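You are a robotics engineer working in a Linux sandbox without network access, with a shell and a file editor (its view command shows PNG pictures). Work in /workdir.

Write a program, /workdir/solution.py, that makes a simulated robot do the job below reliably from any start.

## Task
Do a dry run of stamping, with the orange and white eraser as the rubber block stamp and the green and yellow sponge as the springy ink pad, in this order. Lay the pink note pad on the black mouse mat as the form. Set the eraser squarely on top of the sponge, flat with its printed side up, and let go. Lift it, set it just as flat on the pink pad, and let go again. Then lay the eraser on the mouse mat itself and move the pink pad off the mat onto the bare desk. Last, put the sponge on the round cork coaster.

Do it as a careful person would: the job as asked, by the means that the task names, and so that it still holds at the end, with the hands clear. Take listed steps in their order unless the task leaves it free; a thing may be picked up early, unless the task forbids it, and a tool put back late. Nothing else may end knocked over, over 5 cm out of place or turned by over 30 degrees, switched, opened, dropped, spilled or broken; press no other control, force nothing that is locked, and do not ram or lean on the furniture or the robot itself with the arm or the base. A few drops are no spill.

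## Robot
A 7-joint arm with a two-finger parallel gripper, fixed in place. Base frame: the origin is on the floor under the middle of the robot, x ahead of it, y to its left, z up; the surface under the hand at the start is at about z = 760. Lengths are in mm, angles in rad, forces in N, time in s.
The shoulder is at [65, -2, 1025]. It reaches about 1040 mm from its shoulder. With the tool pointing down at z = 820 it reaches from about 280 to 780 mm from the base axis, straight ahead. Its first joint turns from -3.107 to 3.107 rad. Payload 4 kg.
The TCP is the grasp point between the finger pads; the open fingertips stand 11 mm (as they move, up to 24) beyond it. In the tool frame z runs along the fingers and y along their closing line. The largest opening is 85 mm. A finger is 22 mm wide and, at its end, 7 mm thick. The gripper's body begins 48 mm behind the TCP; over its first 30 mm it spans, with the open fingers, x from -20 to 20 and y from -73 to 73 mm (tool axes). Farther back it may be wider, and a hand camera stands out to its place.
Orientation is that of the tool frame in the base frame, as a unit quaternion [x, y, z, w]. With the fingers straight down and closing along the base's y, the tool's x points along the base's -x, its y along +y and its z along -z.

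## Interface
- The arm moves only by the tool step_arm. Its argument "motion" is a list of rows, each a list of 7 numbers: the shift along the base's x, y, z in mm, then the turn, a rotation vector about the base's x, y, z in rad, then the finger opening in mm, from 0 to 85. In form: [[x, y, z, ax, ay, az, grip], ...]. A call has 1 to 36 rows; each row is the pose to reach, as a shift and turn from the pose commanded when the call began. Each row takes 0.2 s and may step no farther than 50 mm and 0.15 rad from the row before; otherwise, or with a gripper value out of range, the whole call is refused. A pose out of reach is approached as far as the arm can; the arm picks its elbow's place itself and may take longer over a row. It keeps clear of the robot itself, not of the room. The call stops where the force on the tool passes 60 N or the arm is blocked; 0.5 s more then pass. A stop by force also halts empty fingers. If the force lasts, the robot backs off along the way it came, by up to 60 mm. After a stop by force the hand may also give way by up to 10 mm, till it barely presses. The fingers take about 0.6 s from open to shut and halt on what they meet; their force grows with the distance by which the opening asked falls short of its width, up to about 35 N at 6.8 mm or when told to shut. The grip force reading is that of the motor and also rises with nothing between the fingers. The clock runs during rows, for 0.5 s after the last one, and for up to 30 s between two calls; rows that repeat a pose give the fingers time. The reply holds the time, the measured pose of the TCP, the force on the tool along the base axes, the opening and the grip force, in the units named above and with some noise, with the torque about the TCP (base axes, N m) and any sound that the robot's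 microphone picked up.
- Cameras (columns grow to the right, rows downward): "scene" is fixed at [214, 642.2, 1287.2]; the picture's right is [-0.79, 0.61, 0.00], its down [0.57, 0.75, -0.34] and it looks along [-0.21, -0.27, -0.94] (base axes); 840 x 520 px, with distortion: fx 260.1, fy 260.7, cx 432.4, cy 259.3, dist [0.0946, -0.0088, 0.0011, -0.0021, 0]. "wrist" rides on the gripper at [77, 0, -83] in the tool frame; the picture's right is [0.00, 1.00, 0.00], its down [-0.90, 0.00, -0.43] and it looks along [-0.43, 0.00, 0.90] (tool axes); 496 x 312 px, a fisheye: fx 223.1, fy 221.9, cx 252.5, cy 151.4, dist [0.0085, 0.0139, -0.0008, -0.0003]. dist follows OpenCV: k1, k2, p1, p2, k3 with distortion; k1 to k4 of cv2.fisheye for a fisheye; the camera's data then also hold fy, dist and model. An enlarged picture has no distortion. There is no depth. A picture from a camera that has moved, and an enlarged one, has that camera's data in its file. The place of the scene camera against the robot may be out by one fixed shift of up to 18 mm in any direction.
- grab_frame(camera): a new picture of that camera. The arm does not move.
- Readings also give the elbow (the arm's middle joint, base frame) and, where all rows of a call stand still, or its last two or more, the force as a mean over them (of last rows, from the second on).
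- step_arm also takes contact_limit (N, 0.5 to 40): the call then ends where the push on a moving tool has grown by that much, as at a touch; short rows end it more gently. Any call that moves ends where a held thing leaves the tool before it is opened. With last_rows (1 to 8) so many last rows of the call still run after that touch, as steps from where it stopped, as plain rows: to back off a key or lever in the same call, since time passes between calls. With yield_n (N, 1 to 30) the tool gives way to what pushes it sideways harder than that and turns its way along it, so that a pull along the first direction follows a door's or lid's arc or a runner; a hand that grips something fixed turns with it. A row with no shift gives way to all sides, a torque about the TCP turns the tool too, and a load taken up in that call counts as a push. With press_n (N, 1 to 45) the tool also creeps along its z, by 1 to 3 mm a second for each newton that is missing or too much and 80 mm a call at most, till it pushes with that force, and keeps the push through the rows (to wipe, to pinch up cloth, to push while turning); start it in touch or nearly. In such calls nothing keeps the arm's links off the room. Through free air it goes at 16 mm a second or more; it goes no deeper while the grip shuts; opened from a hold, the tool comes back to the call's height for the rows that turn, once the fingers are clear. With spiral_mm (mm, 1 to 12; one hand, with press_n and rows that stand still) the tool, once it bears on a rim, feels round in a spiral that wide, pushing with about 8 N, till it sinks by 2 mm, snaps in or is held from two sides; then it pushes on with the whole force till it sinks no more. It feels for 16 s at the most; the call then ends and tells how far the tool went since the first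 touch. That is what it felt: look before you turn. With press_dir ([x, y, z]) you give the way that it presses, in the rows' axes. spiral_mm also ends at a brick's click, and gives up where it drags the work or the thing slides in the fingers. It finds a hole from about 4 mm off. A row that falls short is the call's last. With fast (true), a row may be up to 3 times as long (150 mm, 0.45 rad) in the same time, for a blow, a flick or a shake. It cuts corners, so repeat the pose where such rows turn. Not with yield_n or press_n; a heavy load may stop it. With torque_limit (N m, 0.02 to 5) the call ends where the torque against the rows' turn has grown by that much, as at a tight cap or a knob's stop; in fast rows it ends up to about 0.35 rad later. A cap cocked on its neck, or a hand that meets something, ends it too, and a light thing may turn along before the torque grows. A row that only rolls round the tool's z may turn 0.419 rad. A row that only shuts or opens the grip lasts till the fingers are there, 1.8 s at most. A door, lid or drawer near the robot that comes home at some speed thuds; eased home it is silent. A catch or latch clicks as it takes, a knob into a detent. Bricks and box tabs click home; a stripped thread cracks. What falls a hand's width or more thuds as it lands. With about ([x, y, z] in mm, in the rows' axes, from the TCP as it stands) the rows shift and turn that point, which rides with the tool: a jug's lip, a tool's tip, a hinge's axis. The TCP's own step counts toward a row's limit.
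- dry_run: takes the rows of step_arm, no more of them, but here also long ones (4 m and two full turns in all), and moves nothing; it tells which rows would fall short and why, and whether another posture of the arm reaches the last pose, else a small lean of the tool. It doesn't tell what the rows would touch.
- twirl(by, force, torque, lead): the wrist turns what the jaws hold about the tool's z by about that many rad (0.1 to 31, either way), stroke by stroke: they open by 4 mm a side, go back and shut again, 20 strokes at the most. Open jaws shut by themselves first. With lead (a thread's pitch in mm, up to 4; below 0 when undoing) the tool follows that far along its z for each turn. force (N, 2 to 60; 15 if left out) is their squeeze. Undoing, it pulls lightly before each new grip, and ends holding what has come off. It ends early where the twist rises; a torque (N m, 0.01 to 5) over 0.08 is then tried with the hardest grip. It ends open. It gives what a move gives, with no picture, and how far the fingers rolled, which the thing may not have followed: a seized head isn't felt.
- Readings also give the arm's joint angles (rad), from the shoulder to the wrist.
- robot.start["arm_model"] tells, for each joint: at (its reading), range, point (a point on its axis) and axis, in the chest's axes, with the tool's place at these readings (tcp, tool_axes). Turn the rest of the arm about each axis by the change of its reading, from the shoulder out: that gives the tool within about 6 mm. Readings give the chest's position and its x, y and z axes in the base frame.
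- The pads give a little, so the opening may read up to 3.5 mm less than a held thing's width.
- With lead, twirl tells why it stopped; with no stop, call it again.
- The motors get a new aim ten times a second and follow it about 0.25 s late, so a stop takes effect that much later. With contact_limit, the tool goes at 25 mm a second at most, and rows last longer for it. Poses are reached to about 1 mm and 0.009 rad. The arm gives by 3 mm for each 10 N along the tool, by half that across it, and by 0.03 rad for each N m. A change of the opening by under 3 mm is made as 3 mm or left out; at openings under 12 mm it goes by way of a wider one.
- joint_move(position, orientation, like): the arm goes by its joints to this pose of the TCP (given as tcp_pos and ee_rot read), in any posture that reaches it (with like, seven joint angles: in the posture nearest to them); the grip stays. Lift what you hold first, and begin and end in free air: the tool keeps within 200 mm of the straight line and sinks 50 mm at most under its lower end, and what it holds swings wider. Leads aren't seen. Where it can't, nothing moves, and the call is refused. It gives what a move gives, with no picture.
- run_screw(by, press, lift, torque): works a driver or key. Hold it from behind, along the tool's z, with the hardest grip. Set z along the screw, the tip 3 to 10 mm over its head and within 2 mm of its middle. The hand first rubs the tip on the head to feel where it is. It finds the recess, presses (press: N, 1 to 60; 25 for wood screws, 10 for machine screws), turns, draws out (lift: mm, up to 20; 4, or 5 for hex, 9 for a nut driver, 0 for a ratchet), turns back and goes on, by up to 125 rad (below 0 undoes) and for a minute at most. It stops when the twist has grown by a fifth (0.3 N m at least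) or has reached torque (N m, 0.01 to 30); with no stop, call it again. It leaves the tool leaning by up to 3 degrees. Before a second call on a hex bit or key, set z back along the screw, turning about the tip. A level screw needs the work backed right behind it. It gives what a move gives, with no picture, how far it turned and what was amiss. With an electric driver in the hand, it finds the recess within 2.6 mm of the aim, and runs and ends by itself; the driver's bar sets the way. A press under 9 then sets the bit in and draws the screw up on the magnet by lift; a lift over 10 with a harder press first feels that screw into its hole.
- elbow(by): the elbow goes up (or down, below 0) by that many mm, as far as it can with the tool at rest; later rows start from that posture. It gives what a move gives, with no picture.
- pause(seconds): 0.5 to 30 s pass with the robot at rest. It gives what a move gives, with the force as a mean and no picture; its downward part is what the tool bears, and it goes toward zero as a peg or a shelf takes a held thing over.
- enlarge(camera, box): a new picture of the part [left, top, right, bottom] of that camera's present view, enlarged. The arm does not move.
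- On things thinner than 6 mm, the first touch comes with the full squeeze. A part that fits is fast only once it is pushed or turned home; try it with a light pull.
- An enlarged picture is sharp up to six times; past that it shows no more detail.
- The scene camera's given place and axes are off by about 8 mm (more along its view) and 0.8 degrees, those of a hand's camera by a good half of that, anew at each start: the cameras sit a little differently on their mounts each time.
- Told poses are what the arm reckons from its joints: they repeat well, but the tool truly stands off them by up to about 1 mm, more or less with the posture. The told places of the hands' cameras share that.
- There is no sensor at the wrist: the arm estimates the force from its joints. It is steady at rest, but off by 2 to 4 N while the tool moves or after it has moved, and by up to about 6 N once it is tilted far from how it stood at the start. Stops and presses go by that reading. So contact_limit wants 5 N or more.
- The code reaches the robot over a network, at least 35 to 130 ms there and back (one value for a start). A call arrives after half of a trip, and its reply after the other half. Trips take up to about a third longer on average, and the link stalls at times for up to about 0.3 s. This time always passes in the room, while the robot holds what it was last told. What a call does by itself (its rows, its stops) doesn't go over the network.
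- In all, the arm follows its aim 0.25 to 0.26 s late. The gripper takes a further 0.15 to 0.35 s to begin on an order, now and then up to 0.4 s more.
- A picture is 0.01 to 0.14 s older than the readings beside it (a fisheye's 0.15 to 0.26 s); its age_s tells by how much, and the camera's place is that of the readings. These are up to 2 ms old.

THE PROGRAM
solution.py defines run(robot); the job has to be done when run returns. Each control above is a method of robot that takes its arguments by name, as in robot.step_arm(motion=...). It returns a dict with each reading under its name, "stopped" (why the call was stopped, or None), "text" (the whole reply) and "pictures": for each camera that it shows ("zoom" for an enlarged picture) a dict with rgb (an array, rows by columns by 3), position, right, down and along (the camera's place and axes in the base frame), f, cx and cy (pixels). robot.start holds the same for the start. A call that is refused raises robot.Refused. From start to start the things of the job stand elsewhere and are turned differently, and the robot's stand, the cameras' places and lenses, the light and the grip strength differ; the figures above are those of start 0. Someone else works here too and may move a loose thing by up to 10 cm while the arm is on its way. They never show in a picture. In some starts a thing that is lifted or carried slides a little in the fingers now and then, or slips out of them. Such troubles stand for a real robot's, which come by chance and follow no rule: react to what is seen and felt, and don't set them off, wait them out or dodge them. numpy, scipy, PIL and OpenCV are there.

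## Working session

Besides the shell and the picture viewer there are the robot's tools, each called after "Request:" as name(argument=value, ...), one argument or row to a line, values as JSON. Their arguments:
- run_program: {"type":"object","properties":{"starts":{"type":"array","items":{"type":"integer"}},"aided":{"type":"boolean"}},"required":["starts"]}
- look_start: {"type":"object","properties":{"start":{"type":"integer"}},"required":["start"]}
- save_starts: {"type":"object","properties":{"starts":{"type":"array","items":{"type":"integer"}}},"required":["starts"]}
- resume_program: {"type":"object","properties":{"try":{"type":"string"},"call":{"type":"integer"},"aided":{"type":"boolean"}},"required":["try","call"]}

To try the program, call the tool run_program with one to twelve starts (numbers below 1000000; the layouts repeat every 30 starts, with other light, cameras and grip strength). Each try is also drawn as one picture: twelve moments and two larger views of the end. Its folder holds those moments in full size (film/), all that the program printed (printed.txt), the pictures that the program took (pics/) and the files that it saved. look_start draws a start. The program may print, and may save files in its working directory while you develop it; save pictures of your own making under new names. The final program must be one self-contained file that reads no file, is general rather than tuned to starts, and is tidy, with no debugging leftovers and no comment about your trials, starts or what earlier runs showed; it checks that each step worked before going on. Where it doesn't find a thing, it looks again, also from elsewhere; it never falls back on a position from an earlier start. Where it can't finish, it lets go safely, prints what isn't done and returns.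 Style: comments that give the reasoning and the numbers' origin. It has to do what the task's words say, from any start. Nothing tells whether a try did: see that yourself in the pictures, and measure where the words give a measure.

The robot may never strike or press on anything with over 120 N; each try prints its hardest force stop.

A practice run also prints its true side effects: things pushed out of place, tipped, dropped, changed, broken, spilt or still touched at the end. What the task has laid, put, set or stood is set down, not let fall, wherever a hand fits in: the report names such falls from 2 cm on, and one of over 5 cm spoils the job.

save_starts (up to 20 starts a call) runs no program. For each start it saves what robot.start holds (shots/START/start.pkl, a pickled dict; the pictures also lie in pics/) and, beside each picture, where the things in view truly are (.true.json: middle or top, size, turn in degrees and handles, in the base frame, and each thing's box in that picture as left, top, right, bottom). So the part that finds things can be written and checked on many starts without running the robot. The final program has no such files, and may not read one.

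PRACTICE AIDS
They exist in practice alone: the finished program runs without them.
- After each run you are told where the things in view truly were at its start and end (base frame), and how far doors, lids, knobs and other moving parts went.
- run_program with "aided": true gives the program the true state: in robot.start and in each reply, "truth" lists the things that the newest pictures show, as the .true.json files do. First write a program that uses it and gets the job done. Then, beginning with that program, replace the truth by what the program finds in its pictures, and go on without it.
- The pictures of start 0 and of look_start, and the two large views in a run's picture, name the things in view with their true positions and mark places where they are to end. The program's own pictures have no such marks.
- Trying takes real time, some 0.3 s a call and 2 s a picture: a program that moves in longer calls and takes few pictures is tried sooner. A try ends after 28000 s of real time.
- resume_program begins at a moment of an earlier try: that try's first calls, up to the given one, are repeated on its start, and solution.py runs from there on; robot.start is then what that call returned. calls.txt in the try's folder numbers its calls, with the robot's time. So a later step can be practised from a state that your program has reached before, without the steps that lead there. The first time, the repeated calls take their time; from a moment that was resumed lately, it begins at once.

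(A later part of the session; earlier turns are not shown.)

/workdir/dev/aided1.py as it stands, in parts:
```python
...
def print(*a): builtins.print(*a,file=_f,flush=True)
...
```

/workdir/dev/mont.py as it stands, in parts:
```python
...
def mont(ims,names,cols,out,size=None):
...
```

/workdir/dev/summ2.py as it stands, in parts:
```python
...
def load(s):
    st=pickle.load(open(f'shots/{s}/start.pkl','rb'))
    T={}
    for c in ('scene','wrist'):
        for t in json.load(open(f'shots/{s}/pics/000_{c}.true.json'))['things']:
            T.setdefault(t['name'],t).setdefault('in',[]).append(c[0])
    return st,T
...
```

Request:
run_program(
  starts=[1,5,9,19,20,22],
  aided=true,
)

```text
start 1: the program ran to its end; ended at 123 s after 102 calls; force stops 0; side effects: none; picture: runs/006_start1/film.png
truly, at the start (base frame, mm): sticky notes middle [211.0, 400.0, 765.0], turned 38.0 degrees; mouse mat middle [540.0, 268.0, 761.0], turned -46.0 degrees; eraser middle [133.0, 472.0, 766.0], turned 163.0 degrees; sponge middle [629.0, 276.0, 779.0]; plywood desk top [530.0, 460.0, 760.0], turned -45.0 degrees; coaster middle [194.0, 852.0, 763.0], turned 82.0 degrees; space key middle [157.0, 561.0, 785.0], slid to -0.0 (shut 0.0, open 4.0); second alt key middle [208.0, 511.0, 785.0], slid to -0.0 (shut 0.0, open 4.0); alt key middle [106.0, 611.0, 785.0], slid to -0.0 (shut 0.0, open 4.0); b key middle [169.0, 576.0, 786.0], slid to -0.0 (shut 0.0, open 4.0); n key middle [182.0, 562.0, 786.0], slid to -0.0 (shut 0.0, open 4.0); v key middle [155.0, 589.0, 786.0], slid to -0.0 (shut 0.0, open 4.0); m key middle [196.0, 549.0, 786.0], slid to -0.0 (shut 0.0, open 4.0); c key middle [141.0, 602.0, 786.0], slid to -0.0 (shut 0.0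, open 4.0); comma key middle [209.0, 536.0, 786.0], slid to -0.0 (shut 0.0, open 4.0); fn key middle [225.0, 494.0, 785.0], slid to -0.0 (shut 0.0, open 4.0)
truly, at the end (base frame, mm): sticky notes middle [511.0, 174.0, 768.0], turned 43.0 degrees; mouse mat middle [540.0, 268.0, 761.0], turned -46.0 degrees; eraser middle [574.0, 219.0, 769.0], turned 135.0 degrees; sponge middle [634.0, 276.0, 779.0]; plywood desk top [530.0, 460.0, 760.0], turned -45.0 degrees; coaster middle [194.0, 852.0, 763.0], turned 82.0 degrees; number pad zero key middle [329.0, 392.0, 785.0], slid to -0.0 (shut 0.0, open 4.0); right key middle [305.0, 416.0, 785.0], slid to -0.0 (shut 0.0, open 4.0); down key middle [291.0, 429.0, 785.0], slid to -0.0 (shut 0.0, open 4.0); number pad dot key middle [349.0, 372.0, 785.0], slid to -0.0 (shut 0.0, open 4.0); number pad one key middle [335.0, 412.0, 786.0], slid to -0.0 (shut 0.0, open 4.0); left key middle [278.0, 442.0, 785.0], slid to -0.0 (shut 0.0, open 4.0); number pad two key middle [349.0, 399.0, 786.0], slid to -0.0 (shut 0.0, open 4.0); up key middle [305.0, 442.0, 786.0], slid to -0.0 (shut 0.0, open 4.0); number pad three key middle [362.0, 386.0, 786.0], slid to -0.0 (shut 0.0, open 4.0); number pad enter key middle [369.0, 366.0, 786.0], slid to -0.0 (shut 0.0, open 4.0)
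truly, parts that move: space key slides from 0 (shut) to 4 (open) mm: -0 at the start, -0 to -0 on the way, -0 at the end; second alt key slides from 0 (shut) to 4 (open) mm: -0 at the start, -0 to -0 on the way, -0 at the end; alt key slides from 0 (shut) to 4 (open) mm: -0 at the start, -0 to -0 on the way, -0 at the end; b key slides from 0 (shut) to 4 (open) mm: -0 at the start, -0 to -0 on the way, -0 at the end; n key slides from 0 (shut) to 4 (open) mm: -0 at the start, -0 to -0 on the way, -0 at the end; v key slides from 0 (shut) to 4 (open) mm: -0 at the start, -0 to -0 on the way, -0 at the end; m key slides from 0 (shut) to 4 (open) mm: -0 at the start, -0 to -0 on the way, -0 at the end; c key slides from 0 (shut) to 4 (open) mm: -0 at the start, -0 to -0 on the way, -0 at the end

start 5: the program ran to its end; ended at 165 s after 131 calls; force stops 0; side effects: none; picture: runs/006_start5/film.png
truly, at the start (base frame, mm): sticky notes middle [385.0, 244.0, 765.0], turned -45.0 degrees; mouse mat middle [646.0, 162.0, 761.0], turned -46.0 degrees; eraser middle [282.0, 323.0, 766.0], turned -158.0 degrees; sponge middle [735.0, 170.0, 779.0]; plywood desk top [636.0, 354.0, 760.0], turned -45.0 degrees; coaster middle [216.0, 716.0, 763.0], turned -136.0 degrees; number pad five key middle [468.0, 307.0, 787.0], slid to -0.0 (shut 0.0, open 4.0); number pad four key middle [455.0, 320.0, 787.0], slid to -0.0 (shut 0.0, open 4.0); number pad eight key middle [482.0, 320.0, 788.0], slid to -0.0 (shut 0.0, open 4.0); number pad two key middle [455.0, 293.0, 786.0], slid to -0.0 (shut 0.0, open 4.0); number pad seven key middle [468.0, 334.0, 788.0], slid to -0.0 (shut 0.0, open 4.0); number pad one key middle [441.0, 306.0, 786.0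], slid to -0.0 (shut 0.0, open 4.0); number pad six key middle [482.0, 293.0, 787.0], slid to -0.0 (shut 0.0, open 4.0); number pad nine key middle [495.0, 307.0, 788.0], slid to -0.0 (shut 0.0, open 4.0); number pad three key middle [469.0, 280.0, 786.0], slid to -0.0 (shut 0.0, open 4.0); number pad zero key middle [435.0, 286.0, 785.0], slid to -0.0 (shut 0.0, open 4.0)
truly, at the end (base frame, mm): sticky notes middle [378.0, 251.0, 765.0], turned -45.0 degrees; mouse mat middle [646.0, 162.0, 761.0], turned -46.0 degrees; eraser middle [681.0, 114.0, 769.0], turned 135.0 degrees; sponge middle [217.0, 715.0, 782.0]; plywood desk top [636.0, 354.0, 760.0], turned -45.0 degrees; coaster middle [216.0, 716.0, 763.0], turned -136.0 degrees; tick key middle [230.0, 594.0, 790.0], slid to -0.0 (shut 0.0, open 4.0); tab key middle [220.0, 577.0, 788.0], slid to -0.0 (shut 0.0, open 4.0); escape key middle [246.0, 611.0, 791.0], slid to -0.0 (shut 0.0, open 4.0); caps key middle [208.0, 562.0, 787.0], slid to -0.0 (shut 0.0, open 4.0); one key middle [243.0, 581.0, 790.0], slid to -0.0 (shut 0.0, open 4.0); q key middle [237.0, 560.0, 788.0], slid to -0.0 (shut 0.0, open 4.0); shift key middle [198.0, 545.0, 786.0], slid to -0.0 (shut 0.0, open 4.0); two key middle [257.0, 567.0, 790.0], slid to -0.0 (shut 0.0, open 4.0); a key middle [227.0, 543.0, 787.0], slid to -0.0 (shut 0.0, open 4.0); function one key middle [274.0, 584.0, 791.0], slid to -0.0 (shut 0.0, open 4.0)
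truly, parts that move: number pad five key slides from 0 (shut) to 4 (open) mm: -0 at the start, -0 to -0 on the way, -0 at the end; number pad four key slides from 0 (shut) to 4 (open) mm: -0 at the start, -0 to -0 on the way, -0 at the end; number pad eight key slides from 0 (shut) to 4 (open) mm: -0 at the start, -0 to -0 on the way, -0 at the end; number pad two key slides from 0 (shut) to 4 (open) mm: -0 at the start, -0 to -0 on the way, -0 at the end; number pad seven key slides from 0 (shut) to 4 (open) mm: -0 at the start, -0 to -0 on the way, -0 at the end; number pad one key slides from 0 (shut) to 4 (open) mm: -0 at the start, -0 to -0 on the way, -0 at the end; number pad six key slides from 0 (shut) to 4 (open) mm: -0 at the start, -0 to -0 on the way, -0 at the end; number pad nine key slides from 0 (shut) to 4 (open) mm: -0 at the start, -0 to -0 on the way, -0 at the end

start 9: the program ran to its end; ended at 165 s after 131 calls; force stops 0; side effects: none; picture: runs/006_start9/film.png
truly, at the start (base frame, mm): sticky notes middle [291.0, 320.0, 765.0], turned -50.0 degrees; mouse mat middle [575.0, 233.0, 761.0], turned -46.0 degrees; eraser middle [207.0, 404.0, 766.0], turned 140.0 degrees; sponge middle [665.0, 241.0, 779.0]; plywood desk top [566.0, 424.0, 760.0], turned -45.0 degrees; coaster middle [60.0, 675.0, 763.0], turned -45.0 degrees; intake fan middle [831.0, -31.0, 865.0], turned to -0.0 degrees (shut 0.0, open 360.0); computer glass door middle [799.0, 190.0, 996.0], turned to 0.0 degrees (shut 0.0, open 48.0); computer mouse middle [498.0, 259.0, 783.0], turned -45.0 degrees; right mouse button middle [529.0, 274.0, 789.0], slid to -0.0 (shut 0.0, open 1.0); scroll wheel middle [518.0, 284.0, 786.0], turned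 to -0.0 degrees (shut 0.0, open 360.0); left mouse button middle [507.0, 294.0, 789.0], slid to -0.0 (shut 0.0, open 1.0); processor fan middle [921.0, 150.0, 1070.0], turned to 0.0 degrees (shut 0.0, open 360.0); dust filter tray middle [859.0, 125.0, 775.0], slid to 0.0 (shut 0.0, open 190.0); desktop computer middle [897.0, 99.0, 982.0], turned -45.0 degrees; number pad enter key middle [405.0, 330.0, 786.0], slid to -0.0 (shut 0.0, open 4.0)
truly, at the end (base frame, mm): sticky notes middle [308.0, 321.0, 765.0], turned -44.0 degrees; mouse mat middle [576.0, 233.0, 761.0], turned -46.0 degrees; eraser middle [610.0, 185.0, 769.0], turned 135.0 degrees; sponge middle [61.0, 677.0, 782.0]; plywood desk top [566.0, 424.0, 760.0], turned -45.0 degrees; coaster middle [60.0, 675.0, 763.0], turned -45.0 degrees; ctrl key middle [107.0, 609.0, 785.0], slid to -0.0 (shut 0.0, open 4.0); sys key middle [124.0, 592.0, 785.0], slid to -0.0 (shut 0.0, open 4.0); shift key middle [127.0, 615.0, 786.0], slid to -0.0 (shut 0.0, open 4.0); alt key middle [141.0, 575.0, 785.0], slid to -0.0 (shut 0.0, open 4.0); z key middle [149.0, 594.0, 786.0], slid to -0.0 (shut 0.0, open 4.0); caps key middle [137.0, 632.0, 787.0], slid to -0.0 (shut 0.0, open 4.0); x key middle [163.0, 580.0, 786.0], slid to -0.0 (shut 0.0, open 4.0); a key middle [156.0, 614.0, 787.0], slid to -0.0 (shut 0.0, open 4.0); s key middle [170.0, 601.0, 787.0], slid to -0.0 (shut 0.0, open 4.0); c key middle [177.0, 567.0, 786.0], slid to -0.0 (shut 0.0, open 4.0)
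truly, parts that move: intake fan turns from 0 (shut) to 360 (open) degrees: -0 at the start, -0 to -0 on the way, -0 at the end; computer glass door turns from 0 (shut) to 48 (open) degrees: 0 at the start, 0 to 0 on the way, 0 at the end; right mouse button slides from 0 (shut) to 1 (open) mm: -0 at the start, -0 to -0 on the way, -0 at the end; scroll wheel turns from 0 (shut) to 360 (open) degrees: -0 at the start, -0 to -0 on the way, -0 at the end; left mouse button slides from 0 (shut) to 1 (open) mm: -0 at the start, -0 to -0 on the way, -0 at the end; processor fan turns from 0 (shut) to 360 (open) degrees: 0 at the start, 0 to 0 on the way, 0 at the end; dust filter tray slides from 0 (shut) to 190 (open) mm: 0 at the start, 0 to 0 on the way, 0 at the end; number pad enter key slides from 0 (shut) to 4 (open) mm: -0 at the start, -0 to -0 on the way, -0 at the end

start 19: the program ran to its end; ended at 68 s after 50 calls; force stops 0; side effects: none; picture: runs/006_start19/film.png
truly, at the start (base frame, mm): sticky notes middle [350.0, 350.0, 765.0], turned -45.0 degrees; mouse mat middle [611.0, 268.0, 761.0], turned -46.0 degrees; eraser middle [256.0, 460.0, 766.0], turned -58.0 degrees; sponge middle [700.0, 276.0, 779.0]; plywood desk top [601.0, 460.0, 760.0], turned -45.0 degrees; coaster middle [34.0, 691.0, 763.0], turned -134.0 degrees; right key middle [376.0, 416.0, 785.0], slid to -0.0 (shut 0.0, open 4.0); down key middle [362.0, 429.0, 785.0], slid to -0.0 (shut 0.0, open 4.0); number pad zero key middle [399.0, 392.0, 785.0], slid to -0.0 (shut 0.0, open 4.0); left key middle [348.0, 442.0, 785.0], slid to -0.0 (shut 0.0, open 4.0); number pad dot key middle [420.0, 372.0, 785.0], slid to -0.0 (shut 0.0, open 4.0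); second ctrl key middle [330.0, 461.0, 785.0], slid to -0.0 (shut 0.0, open 4.0); up key middle [375.0, 442.0, 786.0], slid to -0.0 (shut 0.0, open 4.0); number pad one key middle [406.0, 412.0, 786.0], slid to -0.0 (shut 0.0, open 4.0); number pad two key middle [420.0, 399.0, 786.0], slid to -0.0 (shut 0.0, open 4.0); menu key middle [313.0, 477.0, 785.0], slid to -0.0 (shut 0.0, open 4.0)
truly, at the end (base frame, mm): sticky notes middle [581.0, 178.0, 768.0], turned -45.0 degrees; mouse mat middle [611.0, 268.0, 761.0], turned -46.0 degrees; eraser middle [294.0, 388.0, 766.0], turned -51.0 degrees; sponge middle [700.0, 276.0, 779.0]; plywood desk top [601.0, 460.0, 760.0], turned -45.0 degrees; coaster middle [34.0, 691.0, 763.0], turned -134.0 degrees; right mouse button middle [565.0, 309.0, 789.0], slid to -0.0 (shut 0.0, open 1.0); scroll wheel middle [553.0, 319.0, 786.0], turned to -0.0 degrees (shut 0.0, open 360.0); left mouse button middle [542.0, 329.0, 789.0], slid to -0.0 (shut 0.0, open 1.0); computer mouse middle [533.0, 294.0, 783.0], turned -45.0 degrees; clip microphone middle [688.0, 460.0, 769.0], turned -45.0 degrees; computer glass door middle [834.0, 225.0, 996.0], turned to 0.0 degrees (shut 0.0, open 48.0); dust filter tray middle [894.0, 160.0, 775.0], slid to 0.0 (shut 0.0, open 190.0); lock key middle [504.0, 430.0, 791.0], slid to -0.0 (shut 0.0, open 4.0); microphone cord middle [727.0, 512.0, 762.0]; mouse cord middle [894.0, 416.0, 791.0]
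truly, parts that move: right key slides from 0 (shut) to 4 (open) mm: -0 at the start, -0 to -0 on the way, -0 at the end; down key slides from 0 (shut) to 4 (open) mm: -0 at the start, -0 to -0 on the way, -0 at the end; number pad zero key slides from 0 (shut) to 4 (open) mm: -0 at the start, -0 to -0 on the way, -0 at the end; left key slides from 0 (shut) to 4 (open) mm: -0 at the start, -0 to -0 on the way, -0 at the end; number pad dot key slides from 0 (shut) to 4 (open) mm: -0 at the start, -0 to -0 on the way, -0 at the end; second ctrl key slides from 0 (shut) to 4 (open) mm: -0 at the start, -0 to -0 on the way, -0 at the end; up key slides from 0 (shut) to 4 (open) mm: -0 at the start, -0 to -0 on the way, -0 at the end; number pad one key slides from 0 (shut) to 4 (open) mm: -0 at the start, -0 to -0 on the way, -0 at the end

start 20: the program ran to its end; ended at 168 s after 131 calls; force stops 0; side effects: none; picture: runs/006_start20/film.png
truly, at the start (base frame, mm): sticky notes middle [350.0, 350.0, 765.0], turned -45.0 degrees; mouse mat middle [611.0, 268.0, 761.0], turned -46.0 degrees; eraser middle [193.0, 514.0, 766.0], turned -43.0 degrees; sponge middle [700.0, 276.0, 779.0]; plywood desk top [601.0, 460.0, 760.0], turned -45.0 degrees; coaster middle [226.0, 866.0, 763.0], turned 48.0 degrees; computer mouse middle [533.0, 294.0, 783.0], turned -45.0 degrees; right mouse button middle [565.0, 309.0, 789.0], slid to -0.0 (shut 0.0, open 1.0); scroll wheel middle [553.0, 319.0, 786.0], turned to -0.0 degrees (shut 0.0, open 360.0); left mouse button middle [542.0, 329.0, 789.0], slid to -0.0 (shut 0.0, open 1.0); number pad enter key middle [440.0, 366.0, 786.0], slid to -0.0 (shut 0.0, open 4.0); number pad dot key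 middle [420.0, 372.0, 785.0], slid to -0.0 (shut 0.0, open 4.0); number pad three key middle [433.0, 386.0, 786.0], slid to -0.0 (shut 0.0, open 4.0); number pad plus key middle [467.0, 393.0, 788.0], slid to -0.0 (shut 0.0, open 4.0); number pad six key middle [446.0, 399.0, 787.0], slid to -0.0 (shut 0.0, open 4.0); number pad zero key middle [399.0, 392.0, 785.0], slid to -0.0 (shut 0.0, open 4.0)
truly, at the end (base frame, mm): sticky notes middle [342.0, 358.0, 765.0], turned -45.0 degrees; mouse mat middle [611.0, 268.0, 761.0], turned -46.0 degrees; eraser middle [645.0, 221.0, 769.0], turned -45.0 degrees; sponge middle [227.0, 868.0, 782.0]; plywood desk top [601.0, 460.0, 760.0], turned -45.0 degrees; coaster middle [226.0, 866.0, 763.0], turned 48.0 degrees; escape key middle [211.0, 717.0, 791.0], slid to -0.0 (shut 0.0, open 4.0); tick key middle [194.0, 700.0, 790.0], slid to -0.0 (shut 0.0, open 4.0); one key middle [208.0, 687.0, 790.0], slid to -0.0 (shut 0.0, open 4.0); function one key middle [238.0, 691.0, 791.0], slid to -0.0 (shut 0.0, open 4.0); tab key middle [184.0, 683.0, 788.0], slid to -0.0 (shut 0.0, open 4.0); two key middle [221.0, 673.0, 790.0], slid to -0.0 (shut 0.0, open 4.0); function two key middle [252.0, 677.0, 791.0], slid to -0.0 (shut 0.0, open 4.0); q key middle [201.0, 666.0, 788.0], slid to -0.0 (shut 0.0, open 4.0); caps key middle [173.0, 668.0, 787.0], slid to -0.0 (shut 0.0, open 4.0); three key middle [235.0, 660.0, 790.0], slid to -0.0 (shut 0.0, open 4.0)
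truly, parts that move: right mouse button slides from 0 (shut) to 1 (open) mm: -0 at the start, -0 to -0 on the way, -0 at the end; scroll wheel turns from 0 (shut) to 360 (open) degrees: -0 at the start, -0 to -0 on the way, -0 at the end; left mouse button slides from 0 (shut) to 1 (open) mm: -0 at the start, -0 to -0 on the way, -0 at the end; number pad enter key slides from 0 (shut) to 4 (open) mm: -0 at the start, -0 to -0 on the way, -0 at the end; number pad dot key slides from 0 (shut) to 4 (open) mm: -0 at the start, -0 to -0 on the way, -0 at the end; number pad three key slides from 0 (shut) to 4 (open) mm: -0 at the start, -0 to -0 on the way, -0 at the end; number pad plus key slides from 0 (shut) to 4 (open) mm: -0 at the start, -0 to -0 on the way, -0 at the end; number pad six key slides from 0 (shut) to 4 (open) mm: -0 at the start, -0 to -0 on the way, -0 at the end

start 22: the program ran to its end; ended at 102 s after 84 calls; force stops 0; side effects: none; picture: runs/006_start22/film.png
truly, at the start (base frame, mm): sticky notes middle [445.0, 50.0, 765.0], turned -90.0 degrees; mouse mat middle [571.0, -193.0, 761.0], turned -91.0 degrees; eraser middle [428.0, 311.0, 766.0], turned 34.0 degrees; sponge middle [640.0, -250.0, 779.0]; plywood desk top [700.0, -50.0, 760.0], turned -90.0 degrees; coaster middle [478.0, 510.0, 763.0], turned -96.0 degrees; fn key middle [508.0, 190.0, 785.0], slid to -0.0 (shut 0.0, open 4.0); second alt key middle [508.0, 214.0, 785.0], slid to -0.0 (shut 0.0, open 4.0); menu key middle [509.0, 166.0, 785.0], slid to -0.0 (shut 0.0, open 4.0); second ctrl key middle [509.0, 142.0, 785.0], slid to -0.0 (shut 0.0, open 4.0); slash key middle [527.0, 192.0, 786.0], slid to -0.0 (shut 0.0, open 4.0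); dot key middle [527.0, 211.0, 786.0], slid to -0.0 (shut 0.0, open 4.0); comma key middle [527.0, 231.0, 786.0], slid to -0.0 (shut 0.0, open 4.0); second shift key middle [528.0, 157.0, 786.0], slid to -0.0 (shut 0.0, open 4.0); left key middle [509.0, 116.0, 785.0], slid to -0.0 (shut 0.0, open 4.0); m key middle [527.0, 250.0, 786.0], slid to -0.0 (shut 0.0, open 4.0)
truly, at the end (base frame, mm): sticky notes middle [485.0, -235.0, 768.0], turned -90.0 degrees; mouse mat middle [572.0, -193.0, 761.0], turned -91.0 degrees; eraser middle [563.0, -229.0, 769.0], turned -90.0 degrees; sponge middle [642.0, -251.0, 779.0]; plywood desk top [700.0, -50.0, 760.0], turned -90.0 degrees; coaster middle [478.0, 510.0, 763.0], turned -96.0 degrees; right mouse button middle [568.0, -131.0, 789.0], slid to -0.0 (shut 0.0, open 1.0); computer mouse middle [535.0, -119.0, 783.0], turned -90.0 degrees; left mouse button middle [566.0, -101.0, 789.0], slid to -0.0 (shut 0.0, open 1.0); number pad plus key middle [558.0, -3.0, 788.0], slid to -0.0 (shut 0.0, open 4.0); number pad minus key middle [586.0, -2.0, 790.0], slid to -0.0 (shut 0.0, open 4.0); number pad enter key middle [520.0, -3.0, 786.0], slid to -0.0 (shut 0.0, open 4.0); clip microphone middle [762.0, -112.0, 769.0], turned -90.0 degrees; lock key middle [610.0, -2.0, 791.0], slid to -0.0 (shut 0.0, open 4.0); monitor power button middle [765.0, -134.0, 945.0], slid to -0.0 (shut 0.0, open 2.0); number pad nine key middle [567.0, 17.0, 788.0], slid to -0.0 (shut 0.0, open 4.0)
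truly, parts that move: fn key slides from 0 (shut) to 4 (open) mm: -0 at the start, -0 to -0 on the way, -0 at the end; second alt key slides from 0 (shut) to 4 (open) mm: -0 at the start, -0 to -0 on the way, -0 at the end; menu key slides from 0 (shut) to 4 (open) mm: -0 at the start, -0 to -0 on the way, -0 at the end; second ctrl key slides from 0 (shut) to 4 (open) mm: -0 at the start, -0 to -0 on the way, -0 at the end; slash key slides from 0 (shut) to 4 (open) mm: -0 at the start, -0 to -0 on the way, -0 at the end; dot key slides from 0 (shut) to 4 (open) mm: -0 at the start, -0 to -0 on the way, -0 at the end; comma key slides from 0 (shut) to 4 (open) mm: -0 at the start, -0 to -0 on the way, -0 at the end; second shift key slides from 0 (shut) to 4 (open) mm: -0 at the start, -0 to -0 on the way, -0 at the end
```

```bash
cd /workdir; for d in runs/00[6-9]* runs/01[01]*; do echo "=== $d"; grep -v "seen at after\|^set\|short" $d/out.txt | cut -c1-200 | sed 's/sticky notes/pad/' | grep -v "^   held\|^grip" ; done
```

```text
=== runs/006_start1
   over pad in hand [-0.3  0.   9.5] yaw 45.0 tilt 0 w 76.0 19.1
  lies [ 186. -216.  768.] 45.0 0 err [ 0.2 -1.2]
   over eraser in hand [-3.6  2.3 27.1] yaw 135.0 tilt 3 w 22.0 24.0
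  lies [194. -62. 801.] 134.0 0 err [-5.  3.]
   over eraser in hand [-2.6  1.  23. ] yaw 135.0 tilt 0 w 22.0 24.6
  lies [ 186. -217.  779.] 135.0 0 err [-1. -1.]
   over eraser in hand [-4.4  0.9 27. ] yaw 135.0 tilt 2 w 22.0 23.9
  lies [ 202. -139.  769.] 135.0 0 err [ 0.2 -2. ]
stopped: stopped in row 2: the held thing left the tool; the commanded pose is now the measured one  -3.665]
chest position: [-0.1, -0.0, 1024.9]
chest axes: [[1.0, 0.0, 0.0], [0.0, 1.0, 0.0], [0.0, 0.0, 1.0]]
stopped in row 2: the held thing left the tool; the commanded pose is now the measured one
   over pad in hand [ 40.3 298.7  62.6] yaw 43.0 tilt 0 w 68.8 0.1
LOST pad
=== runs/006_start19
   over pad in hand [1.  0.4 9.7] yaw -45.0 tilt 0 w 75.9 22.2
  lies [ 185. -214.  768.] -45.0 0 err [1.2 0.8]
   over eraser in hand [-362.3  203.1  -77.5] yaw -51.0 tilt 0 w 15.2 0.1
LOST eraser
=== runs/006_start20
   over pad in hand [-0.2  0.2  9.2] yaw -45.0 tilt 0 w 76.0 21.5
  lies [ 185. -215.  768.] -45.0 0 err [ 0.2 -0.2]
   over eraser in hand [-4.   0.1 25.9] yaw -45.0 tilt 2 w 22.0 21.5
  lies [199. -60. 801.] -45.0 0 err [-1.  1.]
   over eraser in hand [-3.3  0.1 22.5] yaw -45.0 tilt 0 w 22.0 21.5
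  lies [ 185. -214.  779.] -45.0 0 err [0. 1.]
   over eraser in hand [-3.4  0.4 24. ] yaw -45.0 tilt 0 w 22.0 21.6
  lies [ 200. -138.  769.] -45.0 0 err [0.2 0. ]
   over pad in hand [ 0.1  0.2 10.6] yaw -45.0 tilt 0 w 76.0 21.1
  lies [-111. -255.  765.] -45.0 0 err [-0.2  1.2]
   over sponge in hand [-0.9 -0.  17.7] yaw None tilt None w 46.4 5.6
  lies [-553.   24.  782.] None None err [1. 2.]
=== runs/006_start22
   over pad in hand [ 0.3 -0.3 10.3] yaw -90.0 tilt 0 w 75.9 24.2
  lies [ 185. -215.  768.] -90.0 0 err [0. 0.]
   over eraser in hand [-4.3 -0.1 24.2] yaw -90.0 tilt 1 w 22.1 24.6
  lies [198. -61. 801.] -90.0 0 err [-1.  2.]
   over eraser in hand [-2.3 -0.8 23.9] yaw -90.0 tilt 0 w 22.1 25.0
  lies [ 185. -214.  779.] -90.0 0 err [1. 0.]
stopped: stopped in row 4: the held thing left the tool; the commanded pose is now the measured one , -5.061]
chest position: [0.1, -0.1, 1024.9]
chest axes: [[1.0, 0.0, 0.0], [0.0, 1.0, 0.0], [0.0, 0.0, 1.0]]
stopped in row 4: the held thing left the tool; the commanded pose is now the measured one
   over eraser in hand [-34.6  -1.   42.6] yaw -90.0 tilt 0 w 14.8 0.1
LOST eraser
=== runs/006_start5
   over pad in hand [-0.5  1.3 15.1] yaw -45.0 tilt 0 w 76.0 25.7
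  lies [ 185. -215.  768.] -45.0 0 err [ 0.2 -0.2]
   over eraser in hand [-1.6 -0.2 23.3] yaw 135.0 tilt 0 w 22.0 27.5
  lies [200. -62. 801.] 135.0 0 err [-1. -1.]
   over eraser in hand [-1.5 -0.1 22.3] yaw 135.0 tilt 0 w 22.0 26.3
  lies [ 186. -214.  779.] 135.0 0 err [1. 0.]
   over eraser in hand [-2.9  0.3 25.4] yaw 135.0 tilt 1 w 22.0 26.4
  lies [ 202. -138.  769.] 135.0 0 err [ 1.2 -1. ]
   over pad in hand [-0.4  0.4 10.4] yaw -45.0 tilt 0 w 76.0 25.8
  lies [-110. -255.  765.] -45.0 0 err [0.8 0.2]
   over sponge in hand [-2.9  0.8 17.2] yaw None tilt None w 45.2 5.9
  lies [-552.  -41.  782.] None None err [ 1. -1.]
=== runs/006_start9
   over pad in hand [-0.3  0.6 10.2] yaw -45.0 tilt 0 w 76.0 20.8
  lies [ 185. -215.  768.] -45.0 0 err [ 0.2 -0.2]
   over eraser in hand [-2.1  0.5 22.9] yaw 134.0 tilt 0 w 22.0 23.4
  lies [199. -61. 801.] 134.0 0 err [-1. -1.]
   over eraser in hand [-1.5  0.2 22.8] yaw 135.0 tilt 0 w 22.0 22.2
  lies [ 185. -214.  779.] 135.0 0 err [0. 1.]
   over eraser in hand [-1.6  0.4 23.2] yaw 135.0 tilt 0 w 22.0 21.3
  lies [ 200. -138.  769.] 135.0 0 err [0.2 0. ]
   over pad in hand [ 0.2 -0.  11. ] yaw -45.0 tilt 0 w 76.0 21.1
  lies [-110. -255.  765.] -44.0 0 err [0.8 0.2]
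   over sponge in hand [-0.3  0.  19.1] yaw None tilt None w 45.6 5.9
  lies [-536. -178.  782.] None None err [1. 2.]
=== runs/01[01]*grep: runs/01[01]*/out.txt: No such file or directory
```

```bash
cd /workdir
for s in 1 19 22; do echo == $s; grep -v "^chest" runs/006_start$s/out.txt | cut -c1-150 | sed 's/sticky notes/pad/' | grep -v "seen at after"; done | head -90
```

```text
== 1
grip pad 76.0 18.4 [-1.2, -2.5, -1.8]
   held pad in hand [-0.2  1.1  9.8] yaw 38.0 tilt 0 w 76.0 18.4
   short pad in hand [-0.8  0.5 10.3] yaw 44.0 tilt 0 w 76.0 18.5
   over pad in hand [-0.3  0.   9.5] yaw 45.0 tilt 0 w 76.0 19.1
set pad dz -0.4 [0.3, -2.4, 1.5]
  lies [ 186. -216.  768.] 45.0 0 err [ 0.2 -1.2]
grip eraser 22.0 24.5 [2.4, -0.6, -1.7]
   held eraser in hand [-1.7  0.6 22.8] yaw 162.0 tilt 1 w 22.0 24.2
   short eraser in hand [-4.  1. 27.] yaw 135.0 tilt 3 w 22.0 24.4
   over eraser in hand [-3.6  2.3 27.1] yaw 135.0 tilt 3 w 22.0 24.0
set eraser dz 2.3 [-2.4, -1.0, 4.8]
  lies [194. -62. 801.] 134.0 0 err [-5.  3.]
grip eraser 22.0 24.1 [1.8, 0.2, -1.8]
   held eraser in hand [-1.9  0.8 23.4] yaw 134.0 tilt 0 w 22.0 23.9
   short eraser in hand [-2.2  1.1 23.4] yaw 135.0 tilt 0 w 22.0 24.0
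   over eraser in hand [-2.6  1.  23. ] yaw 135.0 tilt 0 w 22.0 24.6
set eraser dz 0.0 [1.2, -3.1, 3.8]
  lies [ 186. -217.  779.] 135.0 0 err [-1. -1.]
grip eraser 22.0 24.1 [0.8, 0.2, -0.5]
   held eraser in hand [-2.5  0.5 23.8] yaw 134.0 tilt 0 w 22.0 24.6
   short eraser in hand [-4.2  0.4 27.3] yaw 135.0 tilt 2 w 22.0 24.2
   over eraser in hand [-4.4  0.9 27. ] yaw 135.0 tilt 2 w 22.0 23.9
set eraser dz 3.8 [1.8, -2.3, 0.9]
  lies [ 202. -139.  769.] 135.0 0 err [ 0.2 -2. ]
grip pad 76.0 21.2 [-0.5, -1.2, -0.5]
   held pad in hand [ 0.5  0.5 10.2] yaw 45.0 tilt 0 w 76.0 18.4
stopped: stopped in row 2: the held thing left the tool; the commanded pose is now the measured one  -3.665]
stopped in row 2: the held thing left the tool; the commanded pose is now the measured one
   short pad in hand [116.  298.4  72.7] yaw 43.0 tilt 0 w 68.8 0.0
   over pad in hand [ 40.3 298.7  62.6] yaw 43.0 tilt 0 w 68.8 0.1
LOST pad
== 19
grip pad 75.9 21.9 [-0.1, 0.5, 3.5]
   held pad in hand [ 0.3 -0.4 10. ] yaw -45.0 tilt 1 w 75.9 22.2
   short pad in hand [ 0.3  0.9 10.4] yaw -45.0 tilt 1 w 75.9 22.4
   over pad in hand [1.  0.4 9.7] yaw -45.0 tilt 0 w 75.9 22.2
set pad dz -0.2 [-1.6, 0.7, 2.6]
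  lies [ 185. -214.  768.] -45.0 0 err [1.2 0.8]
grip eraser 15.2 0.1 [-0.5, -0.3, -0.6]
   held eraser in hand [60.1  6.1 81. ] yaw -51.0 tilt 0 w 15.2 0.0
   short eraser in hand [-300.4  205.6  -35.7] yaw -51.0 tilt 0 w 15.2 0.0
   over eraser in hand [-362.3  203.1  -77.5] yaw -51.0 tilt 0 w 15.2 0.1
LOST eraser
== 22
grip pad 75.9 24.8 [0.4, 0.7, 3.2]
   held pad in hand [-0.2 -0.  10.3] yaw -90.0 tilt 1 w 75.9 24.6
   short pad in hand [ 0.1  0.6 10.4] yaw -90.0 tilt 0 w 75.9 24.2
   over pad in hand [ 0.3 -0.3 10.3] yaw -90.0 tilt 0 w 75.9 24.2
set pad dz 0.1 [-0.5, -0.5, 6.5]
  lies [ 185. -215.  768.] -90.0 0 err [0. 0.]
grip eraser 22.1 25.3 [0.0, -1.0, 2.3]
   held eraser in hand [-3.2 -0.9 23.3] yaw 35.0 tilt 0 w 22.1 24.9
   short eraser in hand [-5.3 -0.8 23.3] yaw -90.0 tilt 1 w 22.1 25.1
   over eraser in hand [-4.3 -0.1 24.2] yaw -90.0 tilt 1 w 22.1 24.6
set eraser dz 1.3 [-0.3, 0.1, 4.7]
  lies [198. -61. 801.] -90.0 0 err [-1.  2.]
grip eraser 22.1 25.2 [0.5, 0.9, 3.9]
   held eraser in hand [-2.9 -0.3 24. ] yaw -90.0 tilt 0 w 22.1 25.2
   short eraser in hand [-3.  -0.1 23.9] yaw -90.0 tilt 0 w 22.1 25.3
   over eraser in hand [-2.3 -0.8 23.9] yaw -90.0 tilt 0 w 22.1 25.0
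set eraser dz 1.0 [1.0, 1.4, 3.0]
  lies [ 185. -214.  779.] -90.0 0 err [1. 0.]
grip eraser 22.1 24.8 [1.4, 0.1, 2.0]
   held eraser in hand [-2.5 -0.1 23.4] yaw -90.0 tilt 0 w 22.1 25.2
   short eraser in hand [-4.1 -1.4 25. ] yaw -90.0 tilt 2 w 22.1 24.8
stopped: stopped in row 4: the held thing left the tool; the commanded pose is now the measured one , -5.061]
stopped in row 4: the held thing left the tool; the commanded pose is now the measured one
   over eraser in hand [-34.6  -1.   42.6] yaw -90.0 tilt 0 w 14.8 0.1
LOST eraser
```

```bash
cd /workdir; python3 - <<'E'
import pickle,numpy as np
for d in ['005_start2','006_start1','006_start22','006_start20']:
    L=pickle.load(open(f'runs/{d}/log.pkl','rb')); print(d)
    for l in L:
        T={t['name']:t for t in l['truth']}
        if 'sponge' in T and ('eraser' in l['name'] or 'mat' in l['name'] or 'hover sp' in l['name']):
            e=T.get('eraser',{})
            print('  %-14s'%l['name'],T['sponge']['centre'],T['sponge']['top_z'],'er',e.get('centre'),e.get('tilt'),'tcp',l['read']['tcp_pos'],l['read']['joint angles'][3],l['read']['clock'])
E
```

```text
005_start2
  matz           [735.0, 311.0, 779.0] 795.0 er [209.0, 521.0, 766.0] 0 tcp [598.0, 245.5, 942.1] 1.623 10.8
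  hover eraser   [735.0, 311.0, 779.0] 795.0 er [209.0, 521.0, 766.0] 0 tcp [210.8, 520.3, 876.2] 1.023 48.4
  held eraser    [735.0, 311.0, 779.0] 795.0 er [209.0, 521.0, 791.0] 1 tcp [204.9, 527.8, 812.6] 1.038 54.5
  over eraser    [735.0, 311.0, 779.0] 795.0 er [734.0, 310.0, 825.0] 0 tcp [729.4, 316.2, 851.1] 0.494 63.3
  after eraser   [737.0, 313.0, 779.0] 795.0 er [732.0, 308.0, 801.0] 0 tcp [729.5, 316.0, 911.0] 0.372 69.7
  hover eraser   [737.0, 313.0, 779.0] 795.0 er [732.0, 308.0, 801.0] 0 tcp [732.2, 308.0, 910.7] 0.401 71.1
  held eraser    [737.0, 312.0, 779.0] 795.0 er [732.0, 307.0, 827.0] 0 tcp [727.5, 313.0, 848.2] 0.546 77.0
  over eraser    [737.0, 312.0, 779.0] 795.0 er [615.0, 213.0, 823.0] 0 tcp [609.6, 218.4, 844.2] 1.447 80.0
  after eraser   [737.0, 313.0, 779.0] 795.0 er [615.0, 212.0, 779.0] 0 tcp [609.5, 218.9, 889.6] 1.398 85.4
  hover eraser   [737.0, 313.0, 779.0] 795.0 er [615.0, 212.0, 779.0] 0 tcp [615.6, 211.9, 888.7] 1.388 86.7
  held eraser    [737.0, 313.0, 779.0] 795.0 er [615.0, 213.0, 804.0] 0 tcp [610.7, 217.9, 825.8] 1.443 92.7
  over eraser    [737.0, 313.0, 779.0] 795.0 er [679.0, 256.0, 800.0] 0 tcp [675.1, 261.0, 822.3] 1.079 94.9
  after eraser   [737.0, 313.0, 779.0] 795.0 er [679.0, 257.0, 769.0] 0 tcp [674.3, 260.6, 878.7] 1.037 100.2
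  hover sponge   [737.0, 313.0, 779.0] 795.0 er [679.0, 257.0, 769.0] 0 tcp [736.8, 313.6, 890.1] 0.51 133.7
006_start1
  matz           [629.0, 276.0, 779.0] 795.0 er [133.0, 472.0, 766.0] 0 tcp [492.1, 209.2, 941.0] 2.009 8.9
  hover eraser   [629.0, 276.0, 779.0] 795.0 er [133.0, 472.0, 766.0] 0 tcp [134.5, 471.0, 876.2] 1.548 51.5
  held eraser    [629.0, 276.0, 779.0] 795.0 er [134.0, 471.0, 791.0] 1 tcp [126.4, 474.1, 812.4] 1.576 57.3
  short eraser   [629.0, 276.0, 779.0] 795.0 er [576.0, 328.0, 837.0] 3 tcp [571.1, 334.5, 863.1] 1.197 66.4
  over eraser    [629.0, 276.0, 779.0] 795.0 er [628.0, 274.0, 826.0] 3 tcp [623.6, 281.5, 852.0] 1.206 67.8
  after eraser   [634.0, 276.0, 779.0] 795.0 er [624.0, 279.0, 801.0] 0 tcp [623.9, 281.4, 911.0] 1.134 74.6
  hover eraser   [634.0, 276.0, 779.0] 795.0 er [624.0, 279.0, 801.0] 0 tcp [623.9, 279.7, 911.5] 1.131 75.9
  held eraser    [634.0, 276.0, 779.0] 795.0 er [624.0, 279.0, 826.0] 0 tcp [618.8, 285.6, 847.9] 1.192 81.3
  short eraser   [634.0, 276.0, 779.0] 795.0 er [456.0, 228.0, 832.0] 0 tcp [451.0, 234.5, 854.0] 1.834 84.4
  over eraser    [634.0, 276.0, 779.0] 795.0 er [508.0, 175.0, 822.0] 0 tcp [503.3, 181.1, 843.9] 1.833 86.2
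  after eraser   [634.0, 276.0, 779.0] 795.0 er [508.0, 175.0, 779.0] 0 tcp [503.6, 181.6, 889.1] 1.787 92.0
  hover eraser   [634.0, 276.0, 779.0] 795.0 er [508.0, 175.0, 779.0] 0 tcp [508.0, 174.7, 888.8] 1.794 93.3
  held eraser    [634.0, 276.0, 779.0] 795.0 er [508.0, 174.0, 803.0] 0 tcp [502.7, 179.9, 825.6] 1.854 98.2
  short eraser   [634.0, 276.0, 779.0] 795.0 er [520.0, 274.0, 806.0] 2 tcp [514.7, 280.1, 832.4] 1.56 100.5
  over eraser    [634.0, 276.0, 779.0] 795.0 er [573.0, 221.0, 796.0] 2 tcp [568.2, 226.9, 822.3] 1.559 102.0
  after eraser   [634.0, 276.0, 779.0] 795.0 er [574.0, 219.0, 769.0] 0 tcp [567.8, 226.0, 884.4] 1.506 107.2
006_start22
  matz           [640.0, -250.0, 779.0] 795.0 er [428.0, 311.0, 766.0] 0 tcp [497.3, -199.9, 941.1] 1.976 9.5
  hover eraser   [640.0, -250.0, 779.0] 795.0 er [428.0, 311.0, 766.0] 0 tcp [427.5, 310.4, 875.7] 2.119 49.4
  held eraser    [640.0, -250.0, 779.0] 795.0 er [427.0, 312.0, 791.0] 0 tcp [421.6, 307.2, 813.4] 2.196 55.4
  short eraser   [640.0, -250.0, 779.0] 795.0 er [641.0, -173.0, 839.0] 1 tcp [640.3, -167.7, 862.3] 1.304 64.4
  over eraser    [640.0, -250.0, 779.0] 795.0 er [640.0, -248.0, 829.0] 1 tcp [639.7, -241.4, 852.7] 1.292 65.9
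  after eraser   [641.0, -251.0, 779.0] 795.0 er [639.0, -248.0, 801.0] 0 tcp [640.2, -242.4, 913.5] 1.211 71.8
  hover eraser   [641.0, -251.0, 779.0] 795.0 er [639.0, -248.0, 801.0] 0 tcp [639.1, -247.7, 910.5] 1.213 73.3
  held eraser    [642.0, -251.0, 779.0] 795.0 er [640.0, -248.0, 825.0] 0 tcp [639.7, -240.4, 847.9] 1.285 79.4
  short eraser   [642.0, -251.0, 779.0] 795.0 er [485.0, -160.0, 831.0] 0 tcp [484.9, -152.4, 853.9] 1.92 82.5
  over eraser    [642.0, -251.0, 779.0] 795.0 er [486.0, -236.0, 821.0] 0 tcp [485.2, -227.9, 843.6] 1.892 84.0
  after eraser   [642.0, -251.0, 779.0] 795.0 er [486.0, -235.0, 779.0] 0 tcp [484.9, -226.6, 891.6] 1.845 89.9
  hover eraser   [642.0, -251.0, 779.0] 795.0 er [486.0, -235.0, 779.0] 0 tcp [485.8, -235.6, 889.5] 1.84 91.3
  held eraser    [642.0, -251.0, 779.0] 795.0 er [486.0, -235.0, 804.0] 0 tcp [486.0, -227.1, 826.2] 1.899 97.2
  short eraser   [642.0, -251.0, 779.0] 795.0 er [564.0, -175.0, 809.0] 2 tcp [562.7, -167.9, 833.3] 1.651 99.6
  over eraser    [642.0, -251.0, 779.0] 795.0 er [563.0, -229.0, 769.0] 0 tcp [562.1, -241.8, 822.4] 1.62 101.1
006_start20
  matz           [700.0, 276.0, 779.0] 795.0 er [193.0, 514.0, 766.0] 0 tcp [562.8, 210.6, 942.5] 1.778 10.2
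  hover eraser   [700.0, 276.0, 779.0] 795.0 er [193.0, 514.0, 766.0] 0 tcp [193.1, 514.1, 876.0] 1.178 48.1
  held eraser    [700.0, 276.0, 779.0] 795.0 er [193.0, 515.0, 791.0] 0 tcp [187.5, 519.9, 812.8] 1.201 54.0
  short eraser   [700.0, 276.0, 779.0] 795.0 er [645.0, 329.0, 836.0] 2 tcp [639.9, 333.6, 862.0] 0.962 63.0
  over eraser    [700.0, 276.0, 779.0] 795.0 er [700.0, 277.0, 828.0] 2 tcp [695.0, 282.4, 853.1] 0.874 64.6
  after eraser   [702.0, 276.0, 779.0] 795.0 er [699.0, 277.0, 801.0] 0 tcp [694.6, 279.8, 914.9] 0.819 70.2
  hover eraser   [702.0, 276.0, 779.0] 795.0 er [699.0, 277.0, 801.0] 0 tcp [698.8, 278.3, 910.3] 0.801 71.5
  held eraser    [702.0, 276.0, 779.0] 795.0 er [699.0, 277.0, 825.0] 0 tcp [693.6, 281.6, 847.8] 0.918 77.3
  short eraser   [702.0, 276.0, 779.0] 795.0 er [527.0, 231.0, 832.0] 0 tcp [522.1, 236.2, 854.7] 1.663 80.4
  over eraser    [702.0, 276.0, 779.0] 795.0 er [579.0, 177.0, 821.0] 0 tcp [574.4, 181.8, 842.8] 1.641 81.9
  after eraser   [702.0, 276.0, 779.0] 795.0 er [580.0, 178.0, 779.0] 0 tcp [574.1, 182.5, 889.3] 1.606 87.3
  hover eraser   [702.0, 276.0, 779.0] 795.0 er [580.0, 178.0, 779.0] 0 tcp [580.0, 178.2, 889.2] 1.583 88.7
  held eraser    [702.0, 276.0, 779.0] 795.0 er [580.0, 178.0, 803.0] 0 tcp [574.3, 183.1, 825.4] 1.653 94.3
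  short eraser   [702.0, 276.0, 779.0] 795.0 er [592.0, 274.0, 809.0] 0 tcp [586.5, 280.0, 831.9] 1.36 96.6
  over eraser    [702.0, 276.0, 779.0] 795.0 er [645.0, 221.0, 800.0] 0 tcp [640.0, 226.3, 823.1] 1.333 98.1
  after eraser   [702.0, 276.0, 779.0] 795.0 er [645.0, 221.0, 769.0] 0 tcp [639.2, 226.1, 879.4] 1.279 103.9
  hover sponge   [702.0, 276.0, 779.0] 795.0 er [645.0, 221.0, 769.0] 0 tcp [702.7, 276.0, 889.2] 0.904 139.9
```

```bash
cd /workdir
python3 - <<'E'
import pickle,cv2,numpy as np,sys,glob
sys.path.insert(0,'dev'); from mont import mont
ims=[];n=[]
for d in sorted(glob.glob('runs/00[4-6]*')):
    L=pickle.load(open(d+'/log.pkl','rb'))
    im=[l for l in L if l['name']=='matz'][0]['pic']['rgb']
    ims.append((255*(im/255.)**0.5).astype(np.uint8)); n.append(d[5:])
mont(ims,n,4,'dev/v.png',0.9)
E
```

```text
(no output)
```

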